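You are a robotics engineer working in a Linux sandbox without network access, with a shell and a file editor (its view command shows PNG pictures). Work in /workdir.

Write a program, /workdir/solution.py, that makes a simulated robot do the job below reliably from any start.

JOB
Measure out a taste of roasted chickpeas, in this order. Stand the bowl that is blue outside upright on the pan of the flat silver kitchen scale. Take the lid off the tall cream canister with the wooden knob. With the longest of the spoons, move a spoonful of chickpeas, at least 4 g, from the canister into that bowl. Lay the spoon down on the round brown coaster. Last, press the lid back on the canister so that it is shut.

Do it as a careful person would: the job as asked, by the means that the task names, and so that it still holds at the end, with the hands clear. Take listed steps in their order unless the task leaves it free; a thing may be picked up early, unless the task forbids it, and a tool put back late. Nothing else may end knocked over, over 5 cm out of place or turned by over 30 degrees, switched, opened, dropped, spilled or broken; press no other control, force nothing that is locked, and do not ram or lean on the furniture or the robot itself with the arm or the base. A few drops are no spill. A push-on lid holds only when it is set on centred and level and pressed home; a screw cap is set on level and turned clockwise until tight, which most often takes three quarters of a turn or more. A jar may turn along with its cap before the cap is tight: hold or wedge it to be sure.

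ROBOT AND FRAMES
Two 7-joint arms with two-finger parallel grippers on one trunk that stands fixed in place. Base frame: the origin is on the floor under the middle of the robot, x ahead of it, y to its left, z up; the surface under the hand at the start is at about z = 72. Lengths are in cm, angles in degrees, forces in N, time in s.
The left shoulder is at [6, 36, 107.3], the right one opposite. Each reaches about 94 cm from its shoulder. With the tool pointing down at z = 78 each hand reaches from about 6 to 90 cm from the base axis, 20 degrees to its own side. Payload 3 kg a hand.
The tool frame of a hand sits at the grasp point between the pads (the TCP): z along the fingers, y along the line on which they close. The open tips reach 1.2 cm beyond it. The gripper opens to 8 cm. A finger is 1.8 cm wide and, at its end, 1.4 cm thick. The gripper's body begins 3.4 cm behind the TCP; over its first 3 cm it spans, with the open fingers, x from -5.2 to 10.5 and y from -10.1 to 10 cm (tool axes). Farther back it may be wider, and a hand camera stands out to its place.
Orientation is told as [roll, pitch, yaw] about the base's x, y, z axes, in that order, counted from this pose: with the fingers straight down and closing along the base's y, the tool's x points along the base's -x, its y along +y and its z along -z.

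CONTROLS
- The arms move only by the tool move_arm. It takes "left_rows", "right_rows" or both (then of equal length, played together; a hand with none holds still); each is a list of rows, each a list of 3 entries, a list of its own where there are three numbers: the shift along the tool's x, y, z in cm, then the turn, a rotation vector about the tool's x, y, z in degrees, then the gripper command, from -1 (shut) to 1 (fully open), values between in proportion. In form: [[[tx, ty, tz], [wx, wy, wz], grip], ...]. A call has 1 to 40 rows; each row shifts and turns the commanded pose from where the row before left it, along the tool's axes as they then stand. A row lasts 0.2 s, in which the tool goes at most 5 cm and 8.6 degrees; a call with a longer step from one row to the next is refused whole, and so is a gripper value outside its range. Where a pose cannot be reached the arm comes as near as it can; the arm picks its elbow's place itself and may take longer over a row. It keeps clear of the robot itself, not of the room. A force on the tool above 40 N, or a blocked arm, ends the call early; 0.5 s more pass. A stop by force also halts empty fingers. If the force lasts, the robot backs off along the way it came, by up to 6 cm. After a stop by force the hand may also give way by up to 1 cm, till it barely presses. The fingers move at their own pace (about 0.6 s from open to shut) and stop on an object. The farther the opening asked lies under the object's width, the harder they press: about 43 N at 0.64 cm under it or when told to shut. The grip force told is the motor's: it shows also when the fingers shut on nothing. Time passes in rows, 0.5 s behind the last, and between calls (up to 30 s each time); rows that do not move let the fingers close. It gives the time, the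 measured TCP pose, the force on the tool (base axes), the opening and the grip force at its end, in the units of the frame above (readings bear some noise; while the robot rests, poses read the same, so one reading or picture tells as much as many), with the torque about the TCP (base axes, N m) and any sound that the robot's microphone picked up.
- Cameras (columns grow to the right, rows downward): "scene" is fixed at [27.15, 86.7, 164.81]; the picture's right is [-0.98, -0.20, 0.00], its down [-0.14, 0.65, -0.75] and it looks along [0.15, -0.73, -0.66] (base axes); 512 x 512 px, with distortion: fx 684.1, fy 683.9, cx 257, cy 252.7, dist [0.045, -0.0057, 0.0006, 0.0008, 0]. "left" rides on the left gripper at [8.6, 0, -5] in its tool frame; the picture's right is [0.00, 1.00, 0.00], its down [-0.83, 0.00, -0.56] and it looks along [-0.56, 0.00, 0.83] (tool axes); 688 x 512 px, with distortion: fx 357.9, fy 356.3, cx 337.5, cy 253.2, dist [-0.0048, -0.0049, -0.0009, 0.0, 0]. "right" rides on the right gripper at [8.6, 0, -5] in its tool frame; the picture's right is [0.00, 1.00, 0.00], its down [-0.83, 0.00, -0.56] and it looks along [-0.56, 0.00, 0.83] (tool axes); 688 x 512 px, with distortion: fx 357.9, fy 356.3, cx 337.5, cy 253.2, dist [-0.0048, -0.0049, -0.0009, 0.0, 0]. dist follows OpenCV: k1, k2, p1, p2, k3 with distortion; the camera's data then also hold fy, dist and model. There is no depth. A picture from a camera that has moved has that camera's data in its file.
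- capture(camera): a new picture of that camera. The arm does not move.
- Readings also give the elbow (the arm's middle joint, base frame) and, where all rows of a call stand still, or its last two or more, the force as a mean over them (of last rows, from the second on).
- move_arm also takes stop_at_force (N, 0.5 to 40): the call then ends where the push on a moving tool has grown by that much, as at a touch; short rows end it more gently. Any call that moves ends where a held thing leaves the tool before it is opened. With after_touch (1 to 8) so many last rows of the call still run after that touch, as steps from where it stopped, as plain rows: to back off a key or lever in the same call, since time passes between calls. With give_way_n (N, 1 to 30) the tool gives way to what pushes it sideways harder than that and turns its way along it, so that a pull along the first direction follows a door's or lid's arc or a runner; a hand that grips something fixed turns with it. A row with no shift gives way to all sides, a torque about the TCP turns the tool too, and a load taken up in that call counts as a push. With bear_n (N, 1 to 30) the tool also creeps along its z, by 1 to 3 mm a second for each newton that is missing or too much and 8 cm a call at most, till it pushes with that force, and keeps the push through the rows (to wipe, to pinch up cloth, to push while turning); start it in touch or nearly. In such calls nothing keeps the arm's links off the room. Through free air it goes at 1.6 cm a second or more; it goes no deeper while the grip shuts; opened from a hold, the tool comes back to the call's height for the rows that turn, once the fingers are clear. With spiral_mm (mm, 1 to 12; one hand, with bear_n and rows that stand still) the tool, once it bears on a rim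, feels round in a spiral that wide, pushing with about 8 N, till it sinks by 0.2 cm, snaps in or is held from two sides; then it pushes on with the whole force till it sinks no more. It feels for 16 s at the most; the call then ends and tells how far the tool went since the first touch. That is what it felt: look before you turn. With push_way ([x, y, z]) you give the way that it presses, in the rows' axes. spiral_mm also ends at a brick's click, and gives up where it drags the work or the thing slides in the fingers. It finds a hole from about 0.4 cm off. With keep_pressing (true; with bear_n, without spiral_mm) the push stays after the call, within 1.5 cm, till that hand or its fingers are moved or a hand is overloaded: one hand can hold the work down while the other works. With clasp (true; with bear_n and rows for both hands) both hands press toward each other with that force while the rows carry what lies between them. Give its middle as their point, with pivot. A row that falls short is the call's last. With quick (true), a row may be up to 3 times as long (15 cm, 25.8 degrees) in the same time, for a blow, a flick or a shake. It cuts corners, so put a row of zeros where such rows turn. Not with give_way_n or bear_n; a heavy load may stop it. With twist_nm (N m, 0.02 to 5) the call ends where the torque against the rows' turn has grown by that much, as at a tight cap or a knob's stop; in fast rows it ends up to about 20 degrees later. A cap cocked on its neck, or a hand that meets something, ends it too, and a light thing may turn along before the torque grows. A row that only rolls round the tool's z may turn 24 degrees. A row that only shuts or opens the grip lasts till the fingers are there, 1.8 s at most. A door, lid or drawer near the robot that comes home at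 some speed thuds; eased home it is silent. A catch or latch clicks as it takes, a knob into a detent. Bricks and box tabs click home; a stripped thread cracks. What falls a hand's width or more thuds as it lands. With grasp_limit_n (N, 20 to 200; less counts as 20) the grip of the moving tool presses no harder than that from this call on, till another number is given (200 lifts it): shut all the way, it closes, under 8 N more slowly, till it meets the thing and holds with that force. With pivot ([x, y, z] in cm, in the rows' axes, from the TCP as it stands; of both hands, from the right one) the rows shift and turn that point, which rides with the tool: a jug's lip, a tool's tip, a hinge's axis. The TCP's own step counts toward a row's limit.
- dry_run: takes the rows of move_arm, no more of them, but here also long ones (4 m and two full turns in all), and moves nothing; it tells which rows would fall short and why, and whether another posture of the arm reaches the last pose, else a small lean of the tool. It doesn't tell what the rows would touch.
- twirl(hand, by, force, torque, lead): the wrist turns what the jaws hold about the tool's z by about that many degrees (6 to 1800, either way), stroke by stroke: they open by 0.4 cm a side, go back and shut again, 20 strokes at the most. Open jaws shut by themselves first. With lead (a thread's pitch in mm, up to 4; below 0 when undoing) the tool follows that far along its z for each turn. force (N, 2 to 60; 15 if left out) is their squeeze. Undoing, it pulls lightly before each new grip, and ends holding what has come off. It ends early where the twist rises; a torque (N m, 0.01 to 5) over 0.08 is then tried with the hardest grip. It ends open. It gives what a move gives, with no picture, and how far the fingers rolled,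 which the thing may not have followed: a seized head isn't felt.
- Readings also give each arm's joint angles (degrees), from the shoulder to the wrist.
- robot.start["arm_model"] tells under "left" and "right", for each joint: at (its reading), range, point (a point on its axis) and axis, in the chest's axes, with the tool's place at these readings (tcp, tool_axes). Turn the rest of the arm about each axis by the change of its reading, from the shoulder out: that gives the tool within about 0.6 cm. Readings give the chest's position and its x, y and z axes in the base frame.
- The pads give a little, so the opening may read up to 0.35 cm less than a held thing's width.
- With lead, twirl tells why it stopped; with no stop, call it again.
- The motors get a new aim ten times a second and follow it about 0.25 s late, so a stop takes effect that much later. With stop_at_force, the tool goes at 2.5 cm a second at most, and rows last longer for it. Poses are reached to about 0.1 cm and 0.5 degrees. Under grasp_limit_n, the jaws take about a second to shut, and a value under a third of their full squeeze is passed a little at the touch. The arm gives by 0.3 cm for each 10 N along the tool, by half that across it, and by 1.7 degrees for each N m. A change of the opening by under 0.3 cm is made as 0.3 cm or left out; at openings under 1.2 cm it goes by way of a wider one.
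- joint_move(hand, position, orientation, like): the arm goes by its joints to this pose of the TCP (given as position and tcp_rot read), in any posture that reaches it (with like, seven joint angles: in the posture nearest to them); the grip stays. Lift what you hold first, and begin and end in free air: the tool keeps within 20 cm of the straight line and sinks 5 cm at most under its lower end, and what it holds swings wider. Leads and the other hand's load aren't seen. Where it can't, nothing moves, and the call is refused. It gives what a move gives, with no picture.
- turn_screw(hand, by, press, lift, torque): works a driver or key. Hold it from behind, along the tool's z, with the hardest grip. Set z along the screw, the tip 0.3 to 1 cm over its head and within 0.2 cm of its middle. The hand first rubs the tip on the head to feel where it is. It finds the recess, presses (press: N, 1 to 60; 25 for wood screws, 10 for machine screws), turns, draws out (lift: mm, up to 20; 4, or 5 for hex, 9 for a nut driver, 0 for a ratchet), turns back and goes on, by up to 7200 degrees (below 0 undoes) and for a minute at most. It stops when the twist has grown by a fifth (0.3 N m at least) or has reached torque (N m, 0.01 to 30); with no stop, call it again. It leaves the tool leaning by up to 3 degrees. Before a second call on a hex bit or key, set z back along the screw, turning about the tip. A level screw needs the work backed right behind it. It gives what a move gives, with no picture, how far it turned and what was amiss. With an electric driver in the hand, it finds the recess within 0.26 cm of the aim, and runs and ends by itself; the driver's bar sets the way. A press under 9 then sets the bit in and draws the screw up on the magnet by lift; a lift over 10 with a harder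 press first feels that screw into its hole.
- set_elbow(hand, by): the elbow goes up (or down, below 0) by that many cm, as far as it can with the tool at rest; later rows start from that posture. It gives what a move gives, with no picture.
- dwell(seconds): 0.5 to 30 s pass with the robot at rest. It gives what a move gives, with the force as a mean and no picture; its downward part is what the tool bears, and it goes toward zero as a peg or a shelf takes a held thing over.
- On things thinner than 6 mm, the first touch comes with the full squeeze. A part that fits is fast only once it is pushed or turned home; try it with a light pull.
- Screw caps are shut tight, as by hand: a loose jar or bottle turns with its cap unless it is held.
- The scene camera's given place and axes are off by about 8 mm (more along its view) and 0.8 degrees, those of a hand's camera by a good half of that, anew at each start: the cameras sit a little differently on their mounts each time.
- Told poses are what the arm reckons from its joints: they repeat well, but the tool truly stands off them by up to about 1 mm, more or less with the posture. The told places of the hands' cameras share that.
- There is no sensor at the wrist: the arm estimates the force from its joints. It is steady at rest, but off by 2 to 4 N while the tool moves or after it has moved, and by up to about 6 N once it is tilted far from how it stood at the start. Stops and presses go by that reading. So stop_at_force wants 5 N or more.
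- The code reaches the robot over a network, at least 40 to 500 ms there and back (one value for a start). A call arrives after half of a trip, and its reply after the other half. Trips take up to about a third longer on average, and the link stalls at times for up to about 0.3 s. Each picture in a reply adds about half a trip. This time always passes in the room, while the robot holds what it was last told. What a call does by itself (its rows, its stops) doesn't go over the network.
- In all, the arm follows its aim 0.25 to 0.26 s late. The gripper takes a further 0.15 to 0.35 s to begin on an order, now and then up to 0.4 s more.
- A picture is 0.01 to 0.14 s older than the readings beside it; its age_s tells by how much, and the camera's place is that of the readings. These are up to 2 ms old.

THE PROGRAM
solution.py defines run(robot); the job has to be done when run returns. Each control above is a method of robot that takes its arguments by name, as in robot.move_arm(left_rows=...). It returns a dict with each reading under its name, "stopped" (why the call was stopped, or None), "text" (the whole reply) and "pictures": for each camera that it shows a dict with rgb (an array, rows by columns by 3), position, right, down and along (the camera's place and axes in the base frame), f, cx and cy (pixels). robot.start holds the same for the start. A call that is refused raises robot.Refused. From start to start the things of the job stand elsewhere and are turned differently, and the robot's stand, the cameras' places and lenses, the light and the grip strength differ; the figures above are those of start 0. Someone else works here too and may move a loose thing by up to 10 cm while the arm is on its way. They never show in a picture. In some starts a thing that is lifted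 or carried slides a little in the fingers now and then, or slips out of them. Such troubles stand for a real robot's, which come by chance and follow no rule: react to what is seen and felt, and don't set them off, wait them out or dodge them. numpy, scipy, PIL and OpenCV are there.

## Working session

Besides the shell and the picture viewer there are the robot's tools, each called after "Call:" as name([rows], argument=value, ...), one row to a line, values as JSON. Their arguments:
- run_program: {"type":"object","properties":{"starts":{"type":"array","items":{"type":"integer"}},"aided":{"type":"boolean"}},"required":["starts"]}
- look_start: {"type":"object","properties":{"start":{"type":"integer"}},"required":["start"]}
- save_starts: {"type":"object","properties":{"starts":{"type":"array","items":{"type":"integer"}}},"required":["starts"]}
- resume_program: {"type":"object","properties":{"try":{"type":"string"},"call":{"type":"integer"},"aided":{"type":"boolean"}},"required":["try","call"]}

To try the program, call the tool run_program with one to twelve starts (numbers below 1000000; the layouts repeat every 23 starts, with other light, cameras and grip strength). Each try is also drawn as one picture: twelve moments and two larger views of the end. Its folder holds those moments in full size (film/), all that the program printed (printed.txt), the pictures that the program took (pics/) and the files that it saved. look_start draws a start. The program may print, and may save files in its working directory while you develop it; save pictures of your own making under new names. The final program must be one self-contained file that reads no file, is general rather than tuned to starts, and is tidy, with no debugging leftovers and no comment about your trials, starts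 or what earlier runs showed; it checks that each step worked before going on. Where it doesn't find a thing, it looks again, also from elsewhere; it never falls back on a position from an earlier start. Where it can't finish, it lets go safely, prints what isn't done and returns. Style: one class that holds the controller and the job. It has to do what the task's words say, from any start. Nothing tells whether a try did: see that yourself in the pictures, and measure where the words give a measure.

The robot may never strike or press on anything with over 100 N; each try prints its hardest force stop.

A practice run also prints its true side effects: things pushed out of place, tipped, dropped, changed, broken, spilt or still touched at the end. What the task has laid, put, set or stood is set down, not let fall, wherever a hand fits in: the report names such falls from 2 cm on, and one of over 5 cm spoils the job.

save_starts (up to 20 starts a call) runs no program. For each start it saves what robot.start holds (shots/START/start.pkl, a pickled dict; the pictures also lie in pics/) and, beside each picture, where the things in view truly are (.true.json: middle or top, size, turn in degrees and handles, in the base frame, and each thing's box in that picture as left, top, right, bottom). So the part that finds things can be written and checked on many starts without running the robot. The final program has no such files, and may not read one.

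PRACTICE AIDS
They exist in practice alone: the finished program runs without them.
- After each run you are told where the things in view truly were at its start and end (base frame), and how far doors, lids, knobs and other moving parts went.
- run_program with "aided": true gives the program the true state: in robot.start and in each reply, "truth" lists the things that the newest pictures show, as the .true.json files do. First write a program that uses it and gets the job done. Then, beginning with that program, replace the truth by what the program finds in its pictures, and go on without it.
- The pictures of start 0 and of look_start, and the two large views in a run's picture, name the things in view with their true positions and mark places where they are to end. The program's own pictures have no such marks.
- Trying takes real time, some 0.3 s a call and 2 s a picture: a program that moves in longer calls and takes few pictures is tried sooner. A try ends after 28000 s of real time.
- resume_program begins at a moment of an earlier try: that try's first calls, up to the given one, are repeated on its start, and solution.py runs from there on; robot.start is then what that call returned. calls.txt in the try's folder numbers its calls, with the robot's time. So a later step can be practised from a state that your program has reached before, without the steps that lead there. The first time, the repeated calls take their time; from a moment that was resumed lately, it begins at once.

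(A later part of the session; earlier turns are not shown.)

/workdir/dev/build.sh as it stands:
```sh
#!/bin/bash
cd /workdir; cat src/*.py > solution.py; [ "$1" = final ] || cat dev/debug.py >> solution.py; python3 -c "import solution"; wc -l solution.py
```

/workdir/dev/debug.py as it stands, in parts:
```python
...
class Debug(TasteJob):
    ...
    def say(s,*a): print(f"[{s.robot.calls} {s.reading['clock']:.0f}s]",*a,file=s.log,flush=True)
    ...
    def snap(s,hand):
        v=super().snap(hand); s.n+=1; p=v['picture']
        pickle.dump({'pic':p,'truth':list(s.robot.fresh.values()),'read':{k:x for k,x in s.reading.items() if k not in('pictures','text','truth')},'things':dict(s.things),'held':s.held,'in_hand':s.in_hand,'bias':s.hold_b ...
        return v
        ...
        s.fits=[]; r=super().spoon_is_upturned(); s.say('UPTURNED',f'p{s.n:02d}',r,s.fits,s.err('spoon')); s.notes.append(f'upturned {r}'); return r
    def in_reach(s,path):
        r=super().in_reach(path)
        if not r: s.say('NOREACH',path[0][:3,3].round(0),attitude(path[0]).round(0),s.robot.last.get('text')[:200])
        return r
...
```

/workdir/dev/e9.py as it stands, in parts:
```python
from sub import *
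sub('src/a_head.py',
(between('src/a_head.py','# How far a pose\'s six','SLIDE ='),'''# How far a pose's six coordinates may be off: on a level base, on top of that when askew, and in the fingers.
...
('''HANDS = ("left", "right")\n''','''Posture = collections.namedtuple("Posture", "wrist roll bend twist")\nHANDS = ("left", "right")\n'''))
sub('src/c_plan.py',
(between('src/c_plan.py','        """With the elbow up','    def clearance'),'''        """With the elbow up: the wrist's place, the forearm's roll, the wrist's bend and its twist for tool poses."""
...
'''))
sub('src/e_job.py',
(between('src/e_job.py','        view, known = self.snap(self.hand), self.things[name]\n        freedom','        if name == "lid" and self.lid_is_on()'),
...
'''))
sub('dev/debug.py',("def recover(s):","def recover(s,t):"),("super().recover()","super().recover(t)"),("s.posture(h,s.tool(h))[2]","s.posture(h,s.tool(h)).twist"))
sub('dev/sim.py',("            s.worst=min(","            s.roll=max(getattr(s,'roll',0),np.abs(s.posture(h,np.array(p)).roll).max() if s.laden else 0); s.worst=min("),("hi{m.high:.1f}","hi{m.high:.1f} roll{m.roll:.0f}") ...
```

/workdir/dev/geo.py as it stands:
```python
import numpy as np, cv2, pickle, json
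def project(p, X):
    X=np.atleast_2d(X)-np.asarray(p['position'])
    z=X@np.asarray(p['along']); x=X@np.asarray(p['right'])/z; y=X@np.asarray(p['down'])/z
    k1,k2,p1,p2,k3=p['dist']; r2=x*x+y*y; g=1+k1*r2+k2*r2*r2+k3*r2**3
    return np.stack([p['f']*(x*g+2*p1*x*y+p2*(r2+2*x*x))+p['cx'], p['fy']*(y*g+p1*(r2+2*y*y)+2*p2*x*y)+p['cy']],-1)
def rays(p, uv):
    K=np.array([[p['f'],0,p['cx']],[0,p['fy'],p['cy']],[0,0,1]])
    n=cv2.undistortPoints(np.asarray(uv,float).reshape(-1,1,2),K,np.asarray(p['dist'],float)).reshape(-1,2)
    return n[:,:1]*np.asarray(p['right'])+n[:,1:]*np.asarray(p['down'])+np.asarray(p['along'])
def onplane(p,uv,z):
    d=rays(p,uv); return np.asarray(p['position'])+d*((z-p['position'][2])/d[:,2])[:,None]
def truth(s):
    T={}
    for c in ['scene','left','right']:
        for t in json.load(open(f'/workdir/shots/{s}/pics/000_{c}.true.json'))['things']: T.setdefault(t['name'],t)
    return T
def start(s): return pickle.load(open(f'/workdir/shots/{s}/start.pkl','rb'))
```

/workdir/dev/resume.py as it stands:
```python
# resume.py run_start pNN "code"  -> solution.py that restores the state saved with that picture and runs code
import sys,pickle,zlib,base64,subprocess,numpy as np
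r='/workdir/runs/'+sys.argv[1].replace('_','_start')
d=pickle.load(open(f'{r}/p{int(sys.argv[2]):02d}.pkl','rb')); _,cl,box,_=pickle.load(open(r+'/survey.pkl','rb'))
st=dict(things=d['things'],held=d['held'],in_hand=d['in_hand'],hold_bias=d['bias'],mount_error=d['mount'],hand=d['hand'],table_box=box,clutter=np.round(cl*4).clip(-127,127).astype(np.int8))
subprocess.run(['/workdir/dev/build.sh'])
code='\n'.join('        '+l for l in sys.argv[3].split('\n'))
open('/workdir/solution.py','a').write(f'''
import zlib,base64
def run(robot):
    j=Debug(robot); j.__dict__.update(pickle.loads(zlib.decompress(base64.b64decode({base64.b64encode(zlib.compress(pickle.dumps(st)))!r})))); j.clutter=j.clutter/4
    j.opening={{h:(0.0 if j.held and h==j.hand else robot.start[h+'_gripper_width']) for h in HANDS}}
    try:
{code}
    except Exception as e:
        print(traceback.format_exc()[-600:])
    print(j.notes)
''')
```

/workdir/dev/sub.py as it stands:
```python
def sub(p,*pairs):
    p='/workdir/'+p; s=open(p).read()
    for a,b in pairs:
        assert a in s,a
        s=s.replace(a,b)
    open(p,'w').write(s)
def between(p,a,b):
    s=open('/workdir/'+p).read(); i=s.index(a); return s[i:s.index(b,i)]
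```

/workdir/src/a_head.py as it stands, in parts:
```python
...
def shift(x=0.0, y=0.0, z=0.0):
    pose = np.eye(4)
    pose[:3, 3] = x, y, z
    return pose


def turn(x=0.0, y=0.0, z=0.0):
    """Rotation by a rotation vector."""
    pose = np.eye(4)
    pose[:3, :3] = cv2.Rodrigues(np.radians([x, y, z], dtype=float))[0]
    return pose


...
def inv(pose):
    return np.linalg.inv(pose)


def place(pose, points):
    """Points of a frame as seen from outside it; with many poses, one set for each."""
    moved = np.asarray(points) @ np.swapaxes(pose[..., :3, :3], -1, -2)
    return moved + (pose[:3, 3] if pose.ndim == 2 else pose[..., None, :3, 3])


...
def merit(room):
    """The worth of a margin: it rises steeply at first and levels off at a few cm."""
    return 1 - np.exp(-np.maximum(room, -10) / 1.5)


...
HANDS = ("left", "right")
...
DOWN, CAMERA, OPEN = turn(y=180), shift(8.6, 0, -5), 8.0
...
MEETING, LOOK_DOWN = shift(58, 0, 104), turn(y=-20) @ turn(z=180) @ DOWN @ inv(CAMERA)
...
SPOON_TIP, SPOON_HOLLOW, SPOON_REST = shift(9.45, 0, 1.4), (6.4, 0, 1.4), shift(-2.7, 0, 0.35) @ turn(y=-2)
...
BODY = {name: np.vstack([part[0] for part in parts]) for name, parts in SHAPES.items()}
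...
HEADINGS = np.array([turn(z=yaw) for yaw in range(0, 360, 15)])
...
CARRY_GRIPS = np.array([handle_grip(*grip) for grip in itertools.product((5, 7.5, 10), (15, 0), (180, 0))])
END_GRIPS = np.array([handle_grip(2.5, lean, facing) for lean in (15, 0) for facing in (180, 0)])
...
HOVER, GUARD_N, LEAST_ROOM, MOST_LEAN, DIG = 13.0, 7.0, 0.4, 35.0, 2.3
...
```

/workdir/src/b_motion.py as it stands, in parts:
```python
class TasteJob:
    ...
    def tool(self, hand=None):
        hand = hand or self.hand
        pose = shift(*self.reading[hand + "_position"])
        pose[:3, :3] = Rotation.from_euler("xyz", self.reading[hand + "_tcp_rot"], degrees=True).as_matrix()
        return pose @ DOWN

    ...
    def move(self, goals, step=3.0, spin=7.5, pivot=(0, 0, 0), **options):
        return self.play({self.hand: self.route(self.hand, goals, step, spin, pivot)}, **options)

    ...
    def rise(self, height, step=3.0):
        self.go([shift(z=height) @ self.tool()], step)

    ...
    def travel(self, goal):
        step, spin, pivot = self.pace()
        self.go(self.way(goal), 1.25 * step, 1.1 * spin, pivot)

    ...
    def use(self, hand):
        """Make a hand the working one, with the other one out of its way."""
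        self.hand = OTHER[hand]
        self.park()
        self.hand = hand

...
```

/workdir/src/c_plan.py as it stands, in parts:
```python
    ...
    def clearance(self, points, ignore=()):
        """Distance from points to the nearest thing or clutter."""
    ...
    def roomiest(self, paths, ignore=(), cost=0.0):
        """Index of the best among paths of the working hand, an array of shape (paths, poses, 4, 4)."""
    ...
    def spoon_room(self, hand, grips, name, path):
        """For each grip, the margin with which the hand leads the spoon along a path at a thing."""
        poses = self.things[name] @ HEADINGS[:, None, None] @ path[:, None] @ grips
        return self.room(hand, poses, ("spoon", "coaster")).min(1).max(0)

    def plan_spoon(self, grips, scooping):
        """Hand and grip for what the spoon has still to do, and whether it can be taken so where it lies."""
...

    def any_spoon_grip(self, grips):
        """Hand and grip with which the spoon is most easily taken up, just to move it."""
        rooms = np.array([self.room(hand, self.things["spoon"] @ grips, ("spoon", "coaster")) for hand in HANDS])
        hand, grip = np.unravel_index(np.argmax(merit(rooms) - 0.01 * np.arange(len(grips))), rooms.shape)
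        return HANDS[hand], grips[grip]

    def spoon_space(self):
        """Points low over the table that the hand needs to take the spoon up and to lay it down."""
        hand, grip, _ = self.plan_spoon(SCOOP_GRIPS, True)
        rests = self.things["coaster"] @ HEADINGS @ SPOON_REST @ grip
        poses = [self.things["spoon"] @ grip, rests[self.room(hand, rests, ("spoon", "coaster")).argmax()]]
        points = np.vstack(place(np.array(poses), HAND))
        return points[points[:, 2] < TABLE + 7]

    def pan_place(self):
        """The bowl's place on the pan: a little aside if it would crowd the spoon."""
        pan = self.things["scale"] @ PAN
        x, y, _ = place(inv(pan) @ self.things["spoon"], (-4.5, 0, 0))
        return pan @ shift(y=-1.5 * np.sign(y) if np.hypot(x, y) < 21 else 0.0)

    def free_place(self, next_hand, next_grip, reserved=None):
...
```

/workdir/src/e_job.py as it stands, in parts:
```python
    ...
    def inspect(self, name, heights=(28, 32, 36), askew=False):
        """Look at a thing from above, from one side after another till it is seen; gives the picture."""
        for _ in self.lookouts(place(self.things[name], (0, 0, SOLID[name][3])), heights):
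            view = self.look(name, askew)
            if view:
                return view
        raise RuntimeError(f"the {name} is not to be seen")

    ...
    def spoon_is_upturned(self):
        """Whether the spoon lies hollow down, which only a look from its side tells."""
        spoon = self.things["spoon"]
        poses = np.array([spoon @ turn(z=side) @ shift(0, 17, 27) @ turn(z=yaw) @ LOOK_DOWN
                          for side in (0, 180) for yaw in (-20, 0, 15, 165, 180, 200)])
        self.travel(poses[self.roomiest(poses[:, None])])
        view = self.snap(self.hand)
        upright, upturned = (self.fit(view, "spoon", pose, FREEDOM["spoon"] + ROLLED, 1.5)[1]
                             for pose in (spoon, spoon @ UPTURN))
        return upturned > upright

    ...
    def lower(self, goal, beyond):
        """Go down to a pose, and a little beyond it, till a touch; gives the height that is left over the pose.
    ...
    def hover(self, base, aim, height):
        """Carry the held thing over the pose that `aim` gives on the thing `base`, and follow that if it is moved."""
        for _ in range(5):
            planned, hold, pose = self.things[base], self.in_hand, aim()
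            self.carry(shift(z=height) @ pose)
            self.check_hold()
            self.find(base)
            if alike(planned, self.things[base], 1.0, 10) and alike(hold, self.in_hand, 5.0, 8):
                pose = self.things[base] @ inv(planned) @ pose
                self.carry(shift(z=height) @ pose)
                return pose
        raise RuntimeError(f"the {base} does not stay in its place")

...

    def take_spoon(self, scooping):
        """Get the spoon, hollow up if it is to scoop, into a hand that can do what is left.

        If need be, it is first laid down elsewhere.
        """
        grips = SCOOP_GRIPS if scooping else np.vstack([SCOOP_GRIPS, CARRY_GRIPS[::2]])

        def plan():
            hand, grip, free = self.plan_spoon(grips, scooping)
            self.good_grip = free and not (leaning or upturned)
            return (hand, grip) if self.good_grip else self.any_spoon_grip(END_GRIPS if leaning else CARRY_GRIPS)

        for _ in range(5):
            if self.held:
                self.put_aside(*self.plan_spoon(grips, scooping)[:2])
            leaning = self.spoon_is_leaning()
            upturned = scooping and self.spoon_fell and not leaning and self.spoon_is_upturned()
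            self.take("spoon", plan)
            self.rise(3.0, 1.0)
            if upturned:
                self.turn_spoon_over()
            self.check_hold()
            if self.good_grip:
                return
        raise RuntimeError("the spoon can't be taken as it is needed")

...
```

```bash
cd /workdir; cat dev/sim.py; cat dev/lg.sh dev/t7.py; dev/lg.sh 021_70 205 240 200
```

```text
# kinematic mock: plans every layout with true poses, reports margins
from vt import *
K=pickle.load(open('clutter.pkl','rb'))
SC={s:tuple(np.round(tpose(truth(s),'scale')[:2,3])) for s in range(23)}
def clutter(s):
    o=min(K,key=lambda o:np.abs(np.subtract(SC[o],SC[s])).sum()); d=np.round(np.subtract(SC[s],SC[o])/CELL).astype(int)
    return ndimage.shift(K[o],(*d,0),order=0,mode='nearest')
class Mock(TasteJob):
    def __init__(s,n):
        super().__init__(Fake(n)); T=truth(n); s.things={k:tpose(T,k) for k in NAMES}; s.clutter=clutter(n); s.out=[]; s.rows=0; s.reading=dict(s.reading)
        s.tools={h:s.stance(h,*SURVEY[-1]) for h in HANDS}; s.worst=9
        p=np.vstack([place(q,BODY[k]) for k,q in s.things.items()]); p=p[p[:,2]<74,:2]; s.table_box=p.min(0),p.max(0)
    def tool(s,hand=None): return s.tools[hand or s.hand]
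    def send(s,paths,**o):
        for h,p in paths.items():
            for a,b in zip([s.tools[h],*p],p):
                d=inv(a)@b; assert np.linalg.norm(d[:3,3])<5 and np.linalg.norm(rotvec(d))<8.6,(d[:3,3],rotvec(d))
            s.roll=max(getattr(s,'roll',0),np.abs(s.posture(h,np.array(p)).roll).max() if s.laden else 0); s.worst=min(s.worst,s.arm_room(h,np.array(p)).min()); s.tools[h]=p[-1]; s.rows+=len(p)+4
            if s.held in('bowl',): s.high=max(getattr(s,'high',0),max((q@s.in_hand)[2,3] for q in p)-72)
        if s.held: s.things[s.held]=s.tool()@s.in_hand
        s.last_sound='snap'
    def look(s,*a,**k): return True
    def survey(s): pass
    def in_reach(s,p): return True
    def check_hold(s): pass
    def fill_depth(s,*a): return float(os.environ.get('FILL',5))
    def weigh(s):
        for _ in s.lookouts(place(s.things['scale']@DISPLAY,(-4,0,0)),(26,)): s.g=getattr(s,'g',300)+9; return s.g
    def grasp(s,name):
        s.held=name; s.in_hand=inv(s.tool())@s.things[name]; g=inv(s.in_hand)
        s.out.append(f"{s.hand[0]}:{name}{s.room(s.hand,s.tool()[None],('coaster',))[0]:.1f}"+(f"(s{g[0,3]+9.45:.1f} b{180-tilt(g):.0f})" if name=='spoon' else '')); return True
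    def best_heading(s,t,path=np.eye(4)[None],ignore=()):
        r=super().best_heading(t,path,ignore); x=f"h{heading(r):.0f}/{s.room(s.hand,s.holding(r@path),ignore).min():.1f}"
        if s.out[-1]!=x: s.out.append(x)
        return r
    def free_place(s,*a):
        r=super().free_place(*a); s.out.append(f"put({r[0,3]:.0f},{r[1,3]:.0f})c{s.clearance(place(r,BODY[s.held])).min():.1f}"); s.spot=r; return r
    def set_down(s,pose,*a):
        n=s.held; super().set_down(pose,*a); s.things[n]=pose
if __name__=='__main__':
  for n in map(int,sys.argv[1:]) if sys.argv[1:] else range(23):
    m=Mock(n); t0=time.time()
    try: m.run()
    except RuntimeError as e: m.out.append('FAIL '+str(e))
    print(n,' '.join(m.out),f'| {m.rows/5:.0f}s cpu{time.time()-t0:.0f} arm{m.worst:.1f} hi{m.high:.1f} roll{m.roll:.0f}')
#!/bin/bash
# lg.sh run_start from to [width]
awk -v a=$2 -v b=$3 '{n=substr($1,2)+0; if(n>=a&&n<=b)print}' /workdir/runs/${1/_/_start}/log.txt | tr -d ",'" | sed -E 's/q \[[-0-9 ]*\] tw=[-0-9]*//; s/\{stop_at_force: ([0-9.]*)\}/S\1/; s/the force on the tool changed.*/FORCE/; s/  +/ /g' | cut -c1-${4:-150}
from vt import *
ims=[]
for a in sys.argv[1:]:
    r,p=a.split(':'); v=V(); view,T=load(v,glob.glob(f'/workdir/runs/{r.replace("_","_start")}/p{int(p):02d}.pkl')[0])
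    im=view['picture']['rgb'][...,::-1].copy(); cv2.putText(im,a,(5,15),0,0.5,(0,255,255)); ims.append(im)
mosaic(ims,2,'m0.png')
[205 511s] mv l 3 S6 [41.3 2.98 74.1] d=0.57/0.1 F [0.9 -1.4 0.4] w 0.0 row 3 (left hand): FORCE
[206 513s] mv l 5 [41.38 3.07 76.51] d=0.08/0.0 F [2.2 -0.1 -2.3] w 0.0 
[207 515s] mv l 3 [41.39 3.07 76.5] d=0.01/0.1 F [2.2 -0.2 -2.3] w 2.58 
[208 515s] look p63 spoon True [0.55/155 0.16/55 0.49/146 0.91/260] moved=0.41 err=[-0.12 -0.48 0.0] tilt=0/14 yaw=0
[209 521s] mv l 17 S6 [41.45 3.22 73.44] d=0.91/0.1 F [1.0 -1.0 -0.1] w 2.58 row 15 (left hand): FORCE
[210 522s] mv l 1 [41.45 3.21 73.61] d=0.02/0.1 F [0.1 0.4 -1.1] w 2.58 
[211 524s] mv l 3 [41.45 3.21 73.6] d=0.01/0.0 F [0.2 0.4 -1.1] w 0.95 
[212 524s] grasp p64 spoon True [0.99/186 0.99/187] err=[-0.02 -0.08 -0.1] tilt=0/1 yaw=-1 in_hand [3.7 0.05 3.05] bias [ 0.06 -0. 0.28] [-0. -2.7 0. ]
[213 526s] mv l 4 [41.46 3.21 76.62] d=0.02/0.0 F [0.8 -2.3 -1.9] w 0.95 
[214 526s] hold p65 spoon [1.00/188 0.99/187] [ 0. -0. 0.] [ 0. -0. 0.] err=[0.05 -0.12 -0.08] tilt=0/1 yaw=-0
[216 532s] DROP [-0.4 2. 18.9]
[217 534s] mv l 4 [53.81 -8.39 89.59] d=0.00/0.0 F [1.8 -2.2 -1.7] w 0.0 
[217 534s] CAUSE the spoon slipped out of the fingers
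[217 534s] STEP <lambda>
[217 534s] RECOVER 
[218 535s] mv l 3 [53.81 -8.39 89.59] d=0.00/0.0 F [1.7 -2.2 -1.6] w 2.58 
[219 537s] mv l 6 [53.84 -8.44 97.63] d=0.07/0.1 F [1.1 -2.2 -1.9] w 2.58 
[220 537s] look p66 spoon True [0.19/19 0.61/61 0.73/85 0.77/36] moved=6.06 err=[-0.12 -0.23 0.0] tilt=0/17 yaw=-1
[220 537s] STEP serve
[222 544s] mv l 7 [50.86 -23.87 91.4] d=0.11/0.2 F [2.6 -0.2 -0.6] w 2.58 
[223 544s] UPTURNED p67 False [0.82/109 0.36/53] err=[-0.12 -0.23 0.0] tilt=0/17 yaw=-1
[224 551s] mv l 28 [56.29 -5.85 86.35] d=0.13/0.4 F [1.3 -1.2 0.2] w 2.58 
[225 551s] look p68 spoon True [0.90/145] moved=0.15 err=[0.03 -0.25 0.0] tilt=0/17 yaw=-0
[226 553s] mv l 1 [56.41 -5.94 83.3] d=0.07/0.3 F [0.5 0.3 -0.3] w 2.58 
[227 555s] mv l 15 S7.0 [56.29 -5.93 80.94] d=4.64/0.4 F [2.0 -1.2 1.3] w 2.58 row 7 (left hand): FORCE
[228 556s] mv l 4 [56.29 -5.91 90.84] d=0.10/0.1 F [-0.7 -0.9 -1.3] w 2.58 
[229 556s] look p69 spoon True [0.91/128] moved=0.08 err=[0.04 -0.17 0.0] tilt=0/17 yaw=-1
[230 558s] mv l 3 [56.43 -5.97 86.4] d=0.14/0.3 F [1.0 -0.4 -0.3] w 2.58 
[231 558s] look p70 spoon True [0.90/145] moved=0.05 err=[-0.01 -0.2 0.0] tilt=0/17 yaw=-1
[232 560s] mv l 1 [56.28 -5.84 83.3] d=0.06/0.3 F [0.2 -0.6 -1.1] w 2.58 
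[233 562s] mv l 15 S7.0 [56.36 -5.93 80.98] d=4.68/0.3 F [0.7 -1.3 -0.3] w 2.58 row 7 (left hand): FORCE
[234 564s] mv l 4 [56.28 -5.88 90.94] d=0.10/0.1 F [0.1 -1.1 -0.8] w 2.58 
[235 564s] look p71 spoon True [0.86/129] moved=0.04 err=[0.02 -0.2 0.0] tilt=0/17 yaw=-1
[236 566s] mv l 3 [56.38 -5.95 86.35] d=0.06/0.5 F [0.0 -0.9 -0.7] w 2.58 
[237 566s] look p72 spoon True [0.90/145] moved=0.04 err=[-0.01 -0.22 0.0] tilt=0/17 yaw=-1
[238 567s] mv l 1 [56.32 -5.9 83.35] d=0.05/0.1 F [-0.2 -1.2 0.5] w 2.58 
[239 569s] mv l 15 S7.0 [56.34 -5.86 80.93] d=4.63/0.2 F [-0.2 -1.2 0.7] w 2.58 row 7 (left hand): FORCE
[240 571s] mv l 4 [56.35 -5.83 90.94] d=0.03/0.1 F [1.2 -0.1 -1.4] w 2.58 
```

```bash
cd /workdir; python3 dev/t7.py 021_70:64 021_70:65 021_70:66 021_70:67; ls runs/021_start70 | head -100 | tr '\n' ' '
```

```text
calls.txt film film.png log.txt p01.pkl p02.pkl p03.pkl p04.pkl p05.pkl p06.pkl p07.pkl p08.pkl p09.pkl p10.pkl p100.pkl p101.pkl p102.pkl p103.pkl p104.pkl p105.pkl p106.pkl p107.pkl p108.pkl p109.pkl p11.pkl p110.pkl p111.pkl p112.pkl p113.pkl p114.pkl p115.pkl p116.pkl p117.pkl p118.pkl p119.pkl p12.pkl p120.pkl p13.pkl p14.pkl p15.pkl p16.pkl p17.pkl p18.pkl p19.pkl p20.pkl p21.pkl p22.pkl p23.pkl p24.pkl p25.pkl p26.pkl p27.pkl p28.pkl p29.pkl p30.pkl p31.pkl p32.pkl p33.pkl p34.pkl p35.pkl p36.pkl p37.pkl p38.pkl p39.pkl p40.pkl p41.pkl p42.pkl p43.pkl p44.pkl p45.pkl p46.pkl p47.pkl p48.pkl p49.pkl p50.pkl p51.pkl p52.pkl p53.pkl p54.pkl p55.pkl p56.pkl p57.pkl p58.pkl p59.pkl p60.pkl p61.pkl p62.pkl p63.pkl p64.pkl p65.pkl p66.pkl p67.pkl p68.pkl p69.pkl p70.pkl p71.pkl p72.pkl p73.pkl p74.pkl p75.pkl 
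```

View /workdir/dev/m0.png

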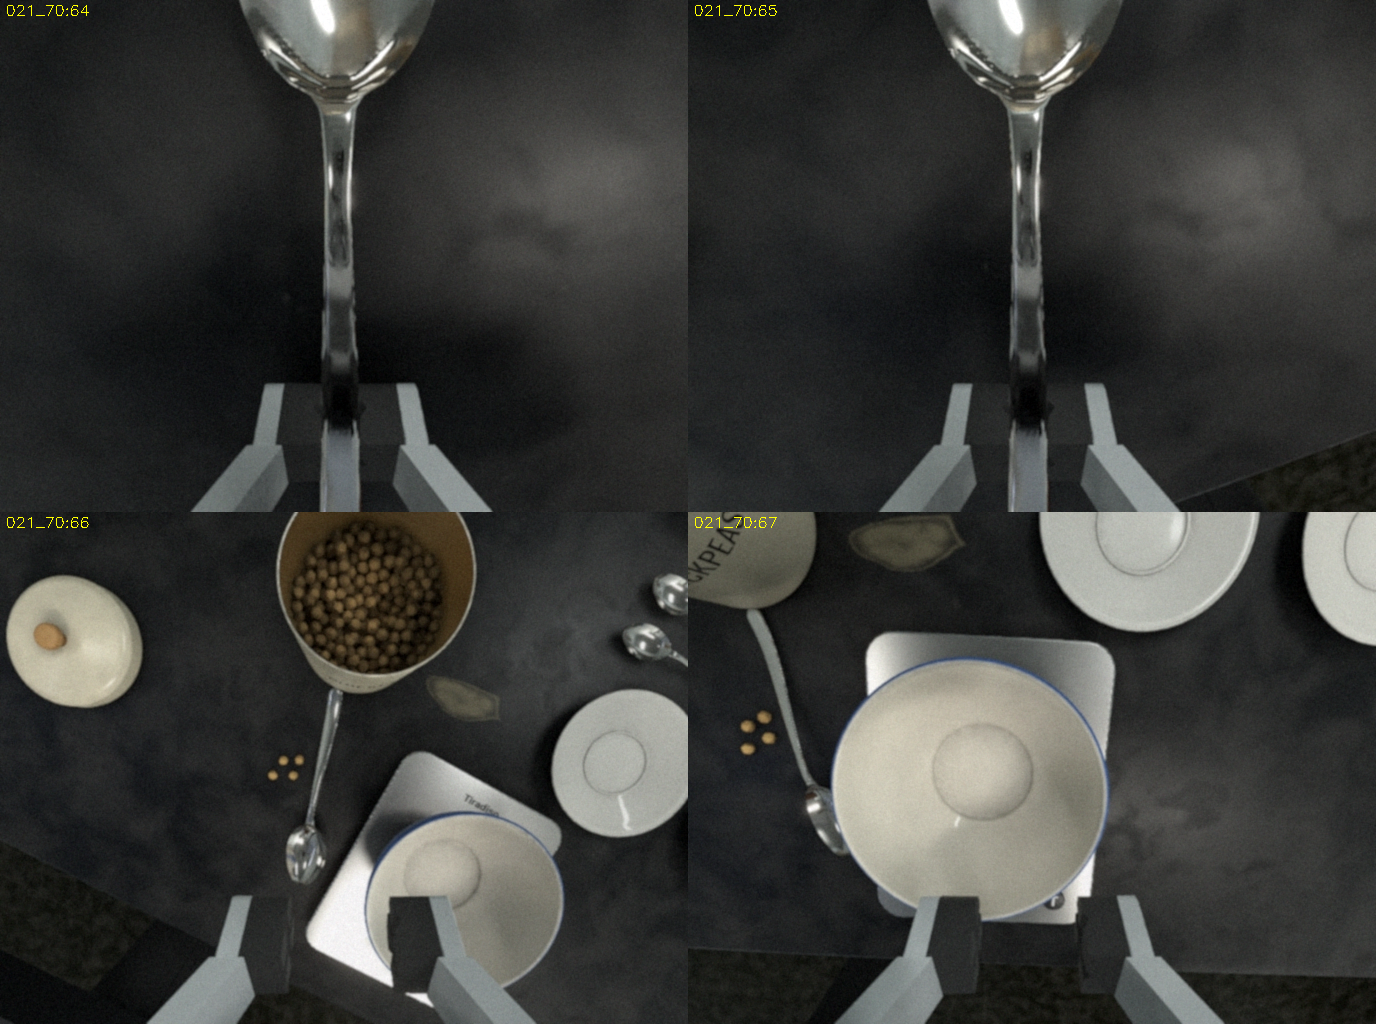

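```bash
cd /workdir; ls -la m0.png dev/m0.png; mv m0.png dev/m0.png; cat dev/vt.py | head -60
```

```text
-rw-r--r-- 1 agent agent  363609 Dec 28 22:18 dev/m0.png
-rw-r--r-- 1 agent agent 2101983 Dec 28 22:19 m0.png
import sys,time,pickle,json,glob,os
exec(''.join(open(f).read() for f in sorted(glob.glob('/workdir/src/*.py'))))
from geo import truth,start
class Fake:
    def __init__(s,n): s.start=start(n%23)
def V(n=0): return TasteJob(Fake(n))
NAMES={'bowl':'rinsing bowl','scale':'kitchen scale pan','coaster':'coaster','canister':'chickpea canister','lid':'lid','spoon':'spoon'}
def tpose(T,name):
    t=T[NAMES[name]]
    if name=='scale': return shift(t['top'][0]-1.8,t['top'][1],72)
    return shift(t['centre'][0],t['centre'][1],72 if name in('canister','bowl') and t['centre'][2]-t['size'][2]/2<72.1 else t['centre'][2]-t['size'][2]/2)@turn(z=t['yaw'] if name=='spoon' else 0)
def load(v,f):
    d=pickle.load(open(f,'rb')); p=d['pic']
    h=d.get('hand') or min(HANDS,key=lambda h:np.linalg.norm(np.array(d['read'][h+'_position'])-p['position']))
    v.reading=d['read']; v.robot.capture=lambda camera:{'pictures':{h:p}}; v.hand=h
    if 'things' in d: v.things=dict(d['things']); v.held=d['held']; v.mount_error=d['mount']
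    return v.snap(h),{t['name']:t for t in (d['truth'] or [])}
def draw(v,view,items,k=1):
    im=cv2.resize(view['picture']['rgb'][...,::-1],None,fx=k,fy=k,interpolation=cv2.INTER_CUBIC)
    for c in cv2.findContours(view['hidden'],cv2.RETR_LIST,cv2.CHAIN_APPROX_SIMPLE)[0]: cv2.polylines(im,[c*k],True,(255,0,255),1)
    for name,pose in items:
        for pts,_ in v.outline(lambda p:v.project(view,place(pose,p)),name,4.0):
            for u in v.project(view,place(pose,pts)): cv2.circle(im,tuple(np.round((u+0.5)*k-0.5).astype(int)),0 if k<3 else 1,(0,255,0),-1)
    return im
def crop(v,view,name,pose,size=300):
    u=v.project(view,place(pose,np.vstack([p[0] for p in SHAPES[name]]))); c=(u.min(0)+u.max(0))/2; w=(u.max(0)-u.min(0)).max()*1.12
    k=size/w; M=np.array([[k,0,size/2-k*c[0]],[0,k,size/2-k*c[1]]])
    im=cv2.warpAffine(view['picture']['rgb'][...,::-1].copy(),M,(size,size),flags=cv2.INTER_CUBIC)
    for pts,_ in v.outline(lambda p:v.project(view,place(pose,p)),name,8/k):
        for p in v.project(view,place(pose,pts)): cv2.circle(im,tuple(np.round(M@[*p,1]).astype(int)),0,(0,255,0),-1)
    return im
def mosaic(ims,cols,out):
    ims=ims+[ims[0]*0]*(-len(ims)%cols)
    cv2.imwrite(out,np.vstack([np.hstack(ims[i:i+cols]) for i in range(0,len(ims),cols)]))
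```

View /workdir/dev/m0.png

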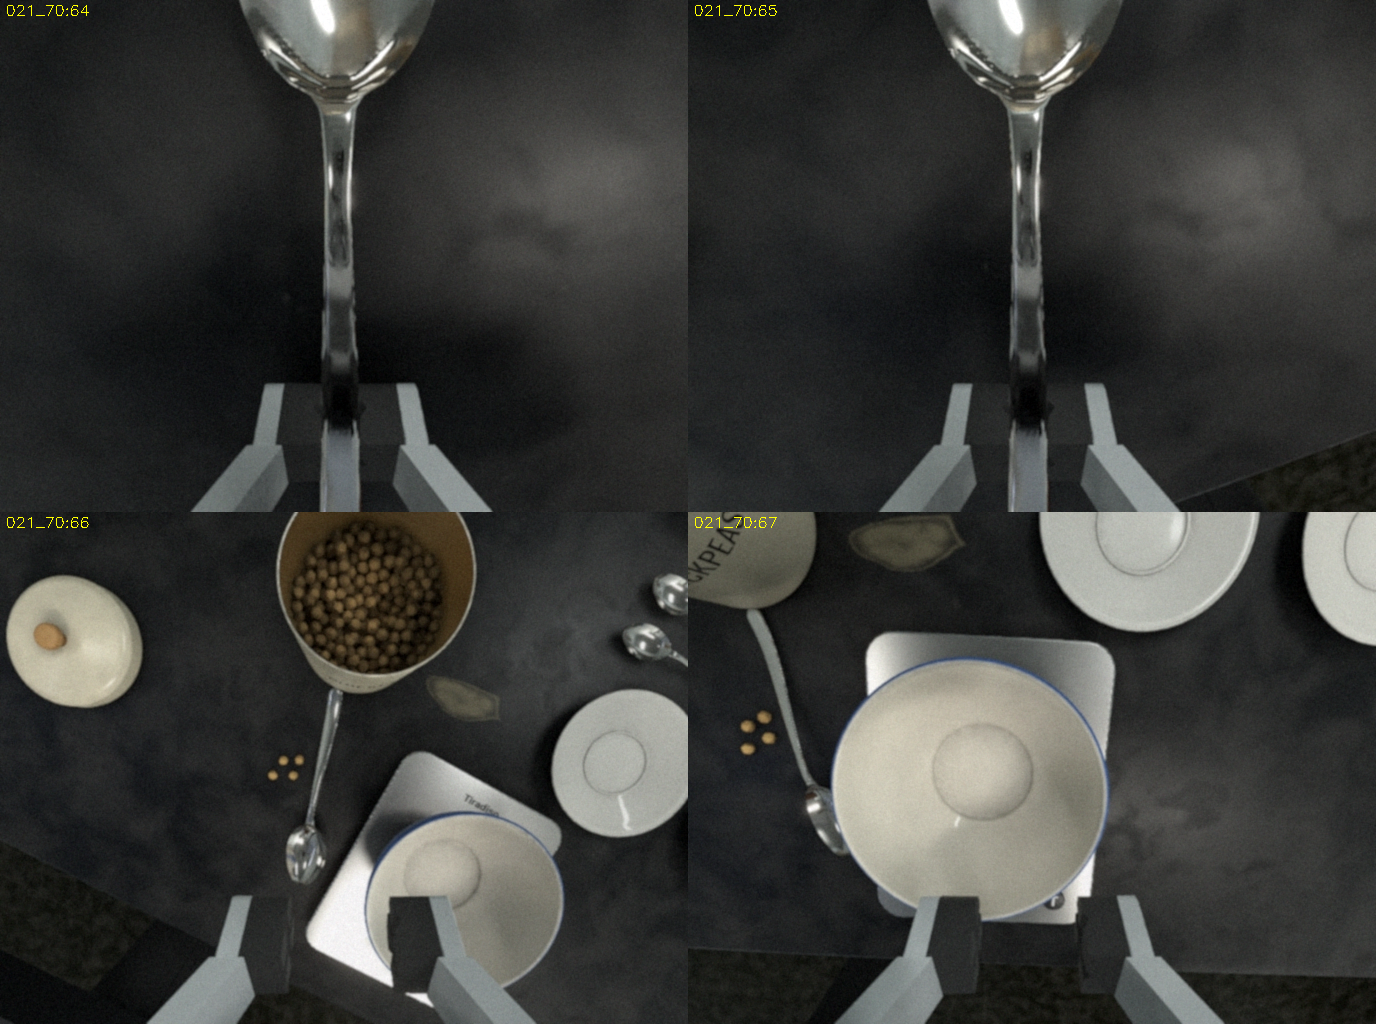

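```bash
cd /workdir/dev; cp -r ../src /tmp/src_021; cat > /tmp/e1.py <<'EOF'
from sub import *
sub('src/c_plan.py',
(between('src/c_plan.py','    def any_spoon_grip','    def spoon_space'),
'''    def any_spoon_grip(self, grips):
        """Hand and grip with which the spoon is most easily taken up just to move it, and whether they have room."""
        rooms = np.array([self.room(hand, self.things["spoon"] @ grips, LOW_THINGS) for hand in HANDS])
        hand, grip = np.unravel_index(np.argmax(merit(rooms) - 0.01 * np.arange(len(grips))), rooms.shape)
        return HANDS[hand], grips[grip], rooms[hand, grip] > 0

    def plan_drag(self):
        """Hand, its pose on the spoon and a pull that brings the spoon to where it is easier to grip."""
        spoons, touches = PULLS @ self.things["spoon"], self.things["spoon"] @ TOUCHES
        gap = self.clearance(place(spoons, BODY["spoon"][::3]), LOW_THINGS).min((1, 2))
        grip = np.max([self.room(hand, spoons[:, -1:] @ CARRY_GRIPS, LOW_THINGS).max(1) for hand in HANDS], 0)
        room = np.array([np.minimum(self.room(hand, touches, LOW_THINGS),
                                    self.room(hand, PULLS[:, -1:] @ touches, LOW_THINGS)) for hand in HANDS])
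        worth = merit(room) + np.minimum(grip, 10 * gap)[:, None] / 5 + 10 * (room > 0)
        hand, pull, touch = np.unravel_index(worth.argmax(), worth.shape)
        if room[hand, pull, touch] < 0:
            raise RuntimeError("the spoon lies out of the hands' reach")
        return HANDS[hand], touches[touch], PULLS[pull, -1]

'''),
('("spoon", "coaster")','LOW_THINGS'))
sub('src/a_head.py',
('GAP = {','''# Where shut fingers may press on the spoon to drag it, level pulls in three stages, and what they may pass over.
TOUCHES = np.vstack([shift(x, 0, 1.4) @ HEADINGS @ DOWN for x in (6.4, -7.5, -1)])
PULLS = np.array([[yaw @ shift(way) @ inv(yaw) for way in (2, 4, 6)] for yaw in HEADINGS])
LOW_THINGS = "spoon", "coaster"
GAP = {'''))
sub('src/e_job.py',
(between('src/e_job.py','        spoon = self.things["spoon"]\n        poses = np.array([spoon @ turn(z=side)','        view = self.snap(self.hand)\n        upright'),
'''        self.inspect("spoon")
        spoon = self.things["spoon"]
        poses = np.array([spoon @ turn(z=side) @ shift(0, 17, 27) @ turn(z=yaw) @ LOOK_DOWN
                          for side in (0, 180) for yaw in (-20, 0, 15, 165, 180, 200)])
        sight = np.linspace(place(spoon, SPOON_HOLLOW), (poses @ CAMERA)[:, :3, 3], 12)[2:]
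        self.travel(poses[self.roomiest(poses[:, None], cost=-merit(self.clearance(sight, LOW_THINGS).min(0)))])
'''),
('    def take_spoon(self, scooping):','''    def drag_spoon(self):
        """Pull a spoon that is hemmed in toward the open, with the shut fingers pressed on it."""
        hand, touch, pull = self.plan_drag()
        self.use(hand)
        self.opening[hand] = 0.0
        self.travel(shift(z=HOVER) @ touch)
        if self.move([shift(z=3) @ touch], 0.5, stop_at_force=GUARD_N) and self.lower(touch, 1.0) < 2.2:
            self.move([pull @ self.tool()], 0.4, bear_n=5)
        self.opening[hand] = 0.0
        self.rise(HOVER, 1.5)
        self.inspect("spoon")

    def take_spoon(self, scooping):'''),
(between('src/e_job.py','        def plan():\n            hand, grip, free = self.plan_spoon','        for _ in range(5):\n            if self.held:'),
'''        def plan():
            for _ in range(4):
                hand, grip, free = self.plan_spoon(grips, scooping)
                self.good_grip = free and not (leaning or upturned)
                if not self.good_grip:
                    hand, grip, free = self.any_spoon_grip(END_GRIPS if leaning else CARRY_GRIPS)
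                if free or leaning:
                    return hand, grip
                self.drag_spoon()
            raise RuntimeError("there is no room to grip the spoon")

'''),
('        self.opening[hand] = 0.0\n        self.rise(HOVER, 1.5)\n','        self.rise(HOVER, 1.5)\n'))
EOF
python3 /tmp/e1.py; cat >> /tmp/e2.py <<'EOF'
from sub import *
sub('dev/debug.py',('    def in_reach(s,path):','''    def plan_drag(s):
        r=super().plan_drag(); s.say('DRAG',r[0],(inv(s.things['spoon'])@r[1])[:3,3].round(1),r[2][:2,3].round(1)); s.notes.append('drag'); return r
    def in_reach(s,path):'''))
EOF
python3 /tmp/e2.py; cd /workdir; python3 dev/resume.py 021_70 66 "j.fill=5.1; j.empty_grams=333; j.spoon_fell=True; j.find('spoon'); j.attempt(j.serve)"; cat runs/021_start70/calls.txt | sed -n 218,224p | cut -c1-150
```

```text
218 403.9 s move_arm
219 407.7 s move_arm
220 407.9 s capture
221 409.9 s move_arm
222 413.2 s move_arm
223 414.5 s move_arm
224 416.2 s move_armTraceback (most recent call last):
  File "/tmp/e1.py", line 1, in <module>
    from sub import *
ModuleNotFoundError: No module named 'sub'
Traceback (most recent call last):
  File "/tmp/e2.py", line 1, in <module>
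    from sub import *
ModuleNotFoundError: No module named 'sub'
Traceback (most recent call last):
  File "/workdir/dev/resume.py", line 4, in <module>
    d=pickle.load(open(f'{r}/p{int(sys.argv[2]):02d}.pkl','rb')); _,cl,box,_=pickle.load(open(r+'/survey.pkl','rb'))
                                                                                         ~~~~^^^^^^^^^^^^^^^^^^^^^^
FileNotFoundError: [Errno 2] No such file or directory: '/workdir/runs/021_start70/survey.pkl'
```

```bash
cd /workdir/dev; export PYTHONPATH=/workdir/dev; python3 /tmp/e1.py && python3 /tmp/e2.py; cd /workdir; cp runs/017_start70/survey.pkl runs/021_start70/; python3 dev/resume.py 021_70 66 "j.fill=5.1; j.empty_grams=333; j.spoon_fell=True; j.find('spoon'); j.attempt(j.serve)"; grep -c . runs/021_start70/calls.txt; grep capture runs/021_start70/calls.txt | awk '{print NR, $0}' | sed -n 80,95p; grep -n "p66\|p65" runs/021_start70/log.txt | cut -c1-80; head -3 runs/021_start70/log.txt | cut -c1-100; sed -n 65,70p runs/021_start70/calls.txt
```

```text
1438 solution.py
460
80 262 488.8 s capture
81 264 495.3 s capture
82 266 499.1 s capture
83 269 504.3 s capture
84 275 514.8 s capture
85 279 523.8 s capture
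86 281 525.9 s capture
87 287 537.7 s capture
88 290 544.7 s capture
89 292 551.7 s capture
90 296 556.8 s capture
91 298 558.8 s capture
92 302 564.0 s capture
93 304 566.0 s capture
94 308 571.1 s capture
95 310 573.1 s capture
227:[214 526s] hold p65 spoon ['1.00/188', '0.99/187'] [ 0. -0.  0.] [ 0. -0.  0
235:[220 537s] look p66 spoon True ['0.19/19', '0.61/61', '0.73/85', '0.77/36'] 
[0 107s] STEP <lambda>
[1 110s]  mv l 9  [40.87, 4.96, 86.6] d=0.04/0.2 F [2.8, -0.8, -0.4] w 2.62 q [26, 8, 14, 146, -94, 
[2 110s] look p01 spoon True ['0.87/166'] moved=0.16 err=[0.03, -0.2, 0.0] tilt=0/0 yaw=1
65 104.2 s dry_run
66 106.8 s move_arm
67 107.1 s capture
68 110.0 s move_arm
69 110.3 s capture
70 111.4 s move_armTraceback (most recent call last):
  File "<string>", line 1, in <module>
    import solution
  File "/workdir/solution.py", line 11, in <module>
    import cv2
ModuleNotFoundError: No module named 'cv2'
```

```bash
cd /workdir; python3 dev/resume.py 021_70 66 "j.fill=5.1; j.empty_grams=333; j.spoon_fell=True; j.find('spoon'); j.attempt(j.serve)"; grep -n "LOW_THINGS" src/*.py | wc -l
```

```text
1438 solution.py
10
```

Call:
resume_program(try="021_start70", call=287, aided=true)

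```text
start 70: the program ran to its end; ended at 737 s after 86 calls; force stops 0; side effects: dessert spoon is still touched; picture: runs/022_start70/film.png
truly, at the start (base frame, cm): rinsing bowl middle [38.5, 17.4, 75.4], turned 91.0 degrees; kitchen scale pan top [50.8, -21.0, 73.8], turned -90.0 degrees; chickpea canister middle [66.4, -3.8, 78.7], turned -56.0 degrees; spoon middle [44.7, 4.8, 72.9], turned -4.0 degrees; coaster middle [77.6, 17.9, 72.3], turned 10.0 degrees; lid middle [66.4, -3.8, 86.3], turned -56.0 degrees; kitchen scale middle [49.0, -21.0, 72.9], turned -90.0 degrees; kitchen scale tare button middle [40.4, -26.5, 73.9], slid to -0.0 (shut 0.0, open 0.2); mug middle [71.4, 38.2, 84.4], turned -114.0 degrees; mug middle [78.3, 37.5, 84.4], turned -128.0 degrees; saucer middle [67.5, -30.5, 72.9], turned -90.0 degrees; paper napkin middle [72.5, 49.9, 81.2], its own corners [[65.7, 56.6, 83.7], [65.4, 43.0, 83.4], [80.4, 43.1, 80.8], [80.4, 56.7, 80.8]], 100% lying open; paper napkin middle [72.5, 49.9, 81.0], its own corners [[65.7, 56.7, 83.5], [65.4, 43.1, 83.2], [80.4, 43.2, 80.7], [80.4, 56.8, 80.7]], 98% lying open; paper napkin middle [72.5, 49.9, 80.9], its own corners [[65.6, 56.6, 83.3], [65.4, 43.1, 83.1], [80.4, 43.1, 80.6], [80.4, 56.7, 80.6]], 100% lying open; paper napkin middle [72.5, 49.9, 80.8], its own corners [[65.6, 56.7, 83.2], [65.4, 43.1, 82.9], [80.4, 43.2, 80.5], [80.4, 56.8, 80.5]], 97% lying open; teaspoon middle [78.0, -31.0, 72.7], turned 93.0 degrees
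truly, at the end (base frame, cm): rinsing bowl middle [50.8, -20.8, 77.2], turned -14.0 degrees; kitchen scale pan top [50.8, -21.0, 73.8], turned -90.0 degrees; chickpea canister middle [66.5, -3.9, 78.7], turned -56.0 degrees; spoon middle [42.7, -21.2, 91.1], turned -74.0 degrees; coaster middle [77.6, 17.9, 72.3], turned 10.0 degrees; kitchen scale tare button middle [40.4, -26.5, 73.9], slid to -0.0 (shut 0.0, open 0.2); kitchen scale middle [49.0, -21.0, 72.9], turned -90.0 degrees; saucer middle [67.5, -30.5, 72.9], turned -90.0 degrees; lid middle [53.3, 18.0, 74.2], turned -56.0 degrees; teaspoon middle [78.0, -31.0, 72.7], turned 93.0 degrees
truly, parts that move: kitchen scale tare button slides from 0 (shut) to 2 (open) mm: -0 at the start, -0 to -0 on the way, -0 at the end
['spoon moved 9@7', 'upturned False', 345.0]
```

```bash
cd /workdir; dev/lg.sh 022_70 0 86 170 | grep -v " mv " ; dev/lg.sh 022_70 0 30 170 | grep " mv "; cd dev; python3 t7.py 022_70:1 022_70:2 022_70:3 022_70:4
```

```text
[1 540s] look p01 spoon False [0.00/9 0.56/49 0.56/50 0.60/137] moved=0.00 err=[-5.87 -5.69 -12.0] tilt=0/36 yaw=87
[4 547s] look p02 spoon False [0.00/9 0.68/66 0.68/70 0.69/74] moved=0.00 err=[-5.87 -5.69 -12.0] tilt=0/36 yaw=87
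[7 559s] look p03 spoon True [0.00/5 0.60/31 0.62/33 0.66/93] moved=8.60 err=[-0.06 0.55 -0.09] tilt=30/36 yaw=0
[7 559s] STEP serve
[10 574s] look p04 spoon True [0.74/90] moved=0.16 err=[-0.24 0.42 -0.03] tilt=30/36 yaw=2
[13 579s] look p05 spoon False [0.47/69 0.58/25 0.61/23 0.62/24] moved=0.00 err=[-0.24 0.42 -0.03] tilt=30/36 yaw=2
[15 585s] look p06 spoon True [0.73/88] moved=0.05 err=[-0.28 0.45 -0.01] tilt=30/36 yaw=1
[17 587s] look p07 spoon True [0.71/87] moved=0.02 err=[-0.26 0.44 -0.01] tilt=30/36 yaw=1
[20 592s] look p08 spoon False [0.53/76 0.55/80 0.58/22 0.66/25] moved=0.00 err=[-0.26 0.44 -0.01] tilt=30/36 yaw=1
[22 598s] look p09 spoon True [0.69/85 0.57/30 0.58/30 0.70/86] moved=0.09 err=[-0.28 0.54 0.06] tilt=30/36 yaw=2
[24 603s] look p10 spoon True [0.65/81 0.56/25 0.61/33 0.65/81] moved=0.12 err=[-0.26 0.42 -0.0] tilt=30/36 yaw=2
[27 613s] look p11 spoon True [0.49/74 0.61/25 0.65/24 0.70/26] moved=0.11 err=[-0.19 0.5 0.01] tilt=30/36 yaw=2
[30 624s] grasp p11 spoon True [] err=[-0.19 0.5 0.01] tilt=30/36 yaw=2 in_hand [-6.16 -0.1 2.57] bias [0. 0. 0.] [0. 0. 0.]
[32 626s] hold p12 spoon [0.00/0 0.00/5] [0. 0. 0.] [-0. -0. -0.] err=[-0.33 0.44 0.01] tilt=30/37 yaw=2
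[34 631s] hold p13 spoon [0.00/0 0.00/3] [0. 0. 0.] [-0. -0. -0.] err=[-0.49 0.1 -0.26] tilt=0/7 yaw=1
[39 641s] look p14 spoon True [0.77/130] moved=0.52 err=[0.19 0.02 0.0] tilt=0/17 yaw=-1
[42 644s] look p15 spoon True [0.82/126] moved=0.21 err=[-0.01 -0.03 0.0] tilt=0/17 yaw=-1
[45 647s] UPTURNED p16 False [0.82/126 0.76/95 0.37/48] err=[-0.01 -0.03 0.0] tilt=0/17 yaw=-1
[48 658s] look p17 spoon True [0.90/183] moved=0.30 err=[0.21 0.18 0.0] tilt=0/17 yaw=-1
[51 663s] look p18 spoon True [0.86/237] moved=0.03 err=[0.17 0.17 0.0] tilt=0/17 yaw=-0
[57 673s] look p19 spoon True [0.95/259] moved=0.09 err=[0.06 -0.12 0.0] tilt=0/4 yaw=1
[61 680s] grasp p20 spoon True [0.94/174 0.94/177] err=[0.06 -0.12 0.0] tilt=0/4 yaw=1 in_hand [3.89 0.09 3.06] bias [0.12 0.01 0.47] [ 0.1 -4.4 0. ]
[63 682s] hold p21 spoon [0.93/176 0.98/180] [-0. -0. -0.] [-0. 0. -0.] err=[0.22 -0.26 0.0] tilt=0/4 yaw=-0
[66 687s] hold p22 spoon [0.67/121 0.94/166] [-0.38 0. -0.01] [ 0.1 3.3 -1. ] err=[0.03 -0.08 0.6] tilt=12/6 yaw=-0
[67 687s] look p23 canister True [0.87/119] moved=0.13 err=[-0.04 0.09 0.05] tilt=0/0
[73 708s] hold p24 spoon [0.89/161 0.95/170] [0. 0. 0.] [-0. -0. -0.] err=[0.03 -0.19 0.54] tilt=8/4 yaw=0
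[77 718s] hold p25 spoon [0.87/155 0.96/175] [-0.09 -0.01 0.08] [ 0. -2.4 -0. ] err=[0.02 -0.08 0.28] tilt=6/4 yaw=0
[78 718s] look p26 bowl True [0.93/130] moved=0.14 err=[0.01 0.06 0.0] tilt=0/0
[86 736s] look p27 scale True [1.00/75] moved=0.18 err=[0.05 0.1 0.0] tilt=0/0
[86 736s] display p27 345.0
[3 547s] mv l 4 [52.03 -3.63 94.17] d=0.02/0.2 F [1.7 -1.1 -0.1] w 2.58 
[6 559s] mv l 25 [63.84 -8.82 98.2] d=0.07/0.2 F [-0.2 0.3 -0.1] w 2.58 
[8 570s] mv r 27 [32.01 -52.0 115.01] d=0.01/0.1 F [-1.3 0.0 1.1] w 2.58 
[9 574s] mv l 15 [60.71 4.86 101.79] d=0.04/0.3 F [-0.1 -2.6 0.7] w 2.58 
[11 576s] mv l 1 [60.51 4.52 98.75] d=0.09/0.3 F [0.9 -1.4 0.4] w 2.58 
[12 579s] mv l 14 S7.0 [60.55 4.53 91.78] d=0.09/0.3 F [-0.4 -1.0 0.5] w 2.58 
[14 585s] mv l 4 [60.54 4.59 101.85] d=0.09/0.1 F [0.8 -1.1 -0.5] w 2.58 
[16 587s] mv l 1 [60.54 4.58 101.72] d=0.10/0.2 F [0.8 -2.0 0.7] w 2.58 
[18 588s] mv l 1 [60.45 4.71 98.81] d=0.11/0.2 F [0.4 -0.8 -0.3] w 2.58 
[19 592s] mv l 15 S7.0 [60.56 4.59 91.77] d=0.07/0.3 F [0.0 -1.1 0.7] w 2.58 
[21 598s] mv l 4 [60.49 4.6 101.66] d=0.13/0.0 F [0.6 -1.4 -0.8] w 2.58 
[23 603s] mv l 1 [60.58 4.7 101.92] d=0.13/0.2 F [0.1 -1.8 0.2] w 2.58 
[25 609s] mv l 1 [60.6 4.7 98.86] d=0.08/0.2 F [0.4 -1.5 1.4] w 2.58 
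[26 613s] mv l 15 S7.0 [60.59 4.75 91.59] d=0.21/0.2 F [0.0 -1.5 2.1] w 2.58 
[28 621s] mv l 16 S6 [60.73 4.78 87.93] d=0.15/0.5 F [-0.2 -1.2 1.2] w 2.58 
[29 622s] mv l 1 [60.74 4.83 88.05] d=0.06/0.1 F [-0.2 -1.9 1.0] w 2.58 
[30 624s] mv l 3 [60.73 4.83 88.06] d=0.01/0.1 F [-0.3 -2.0 0.9] w 1.25 
```

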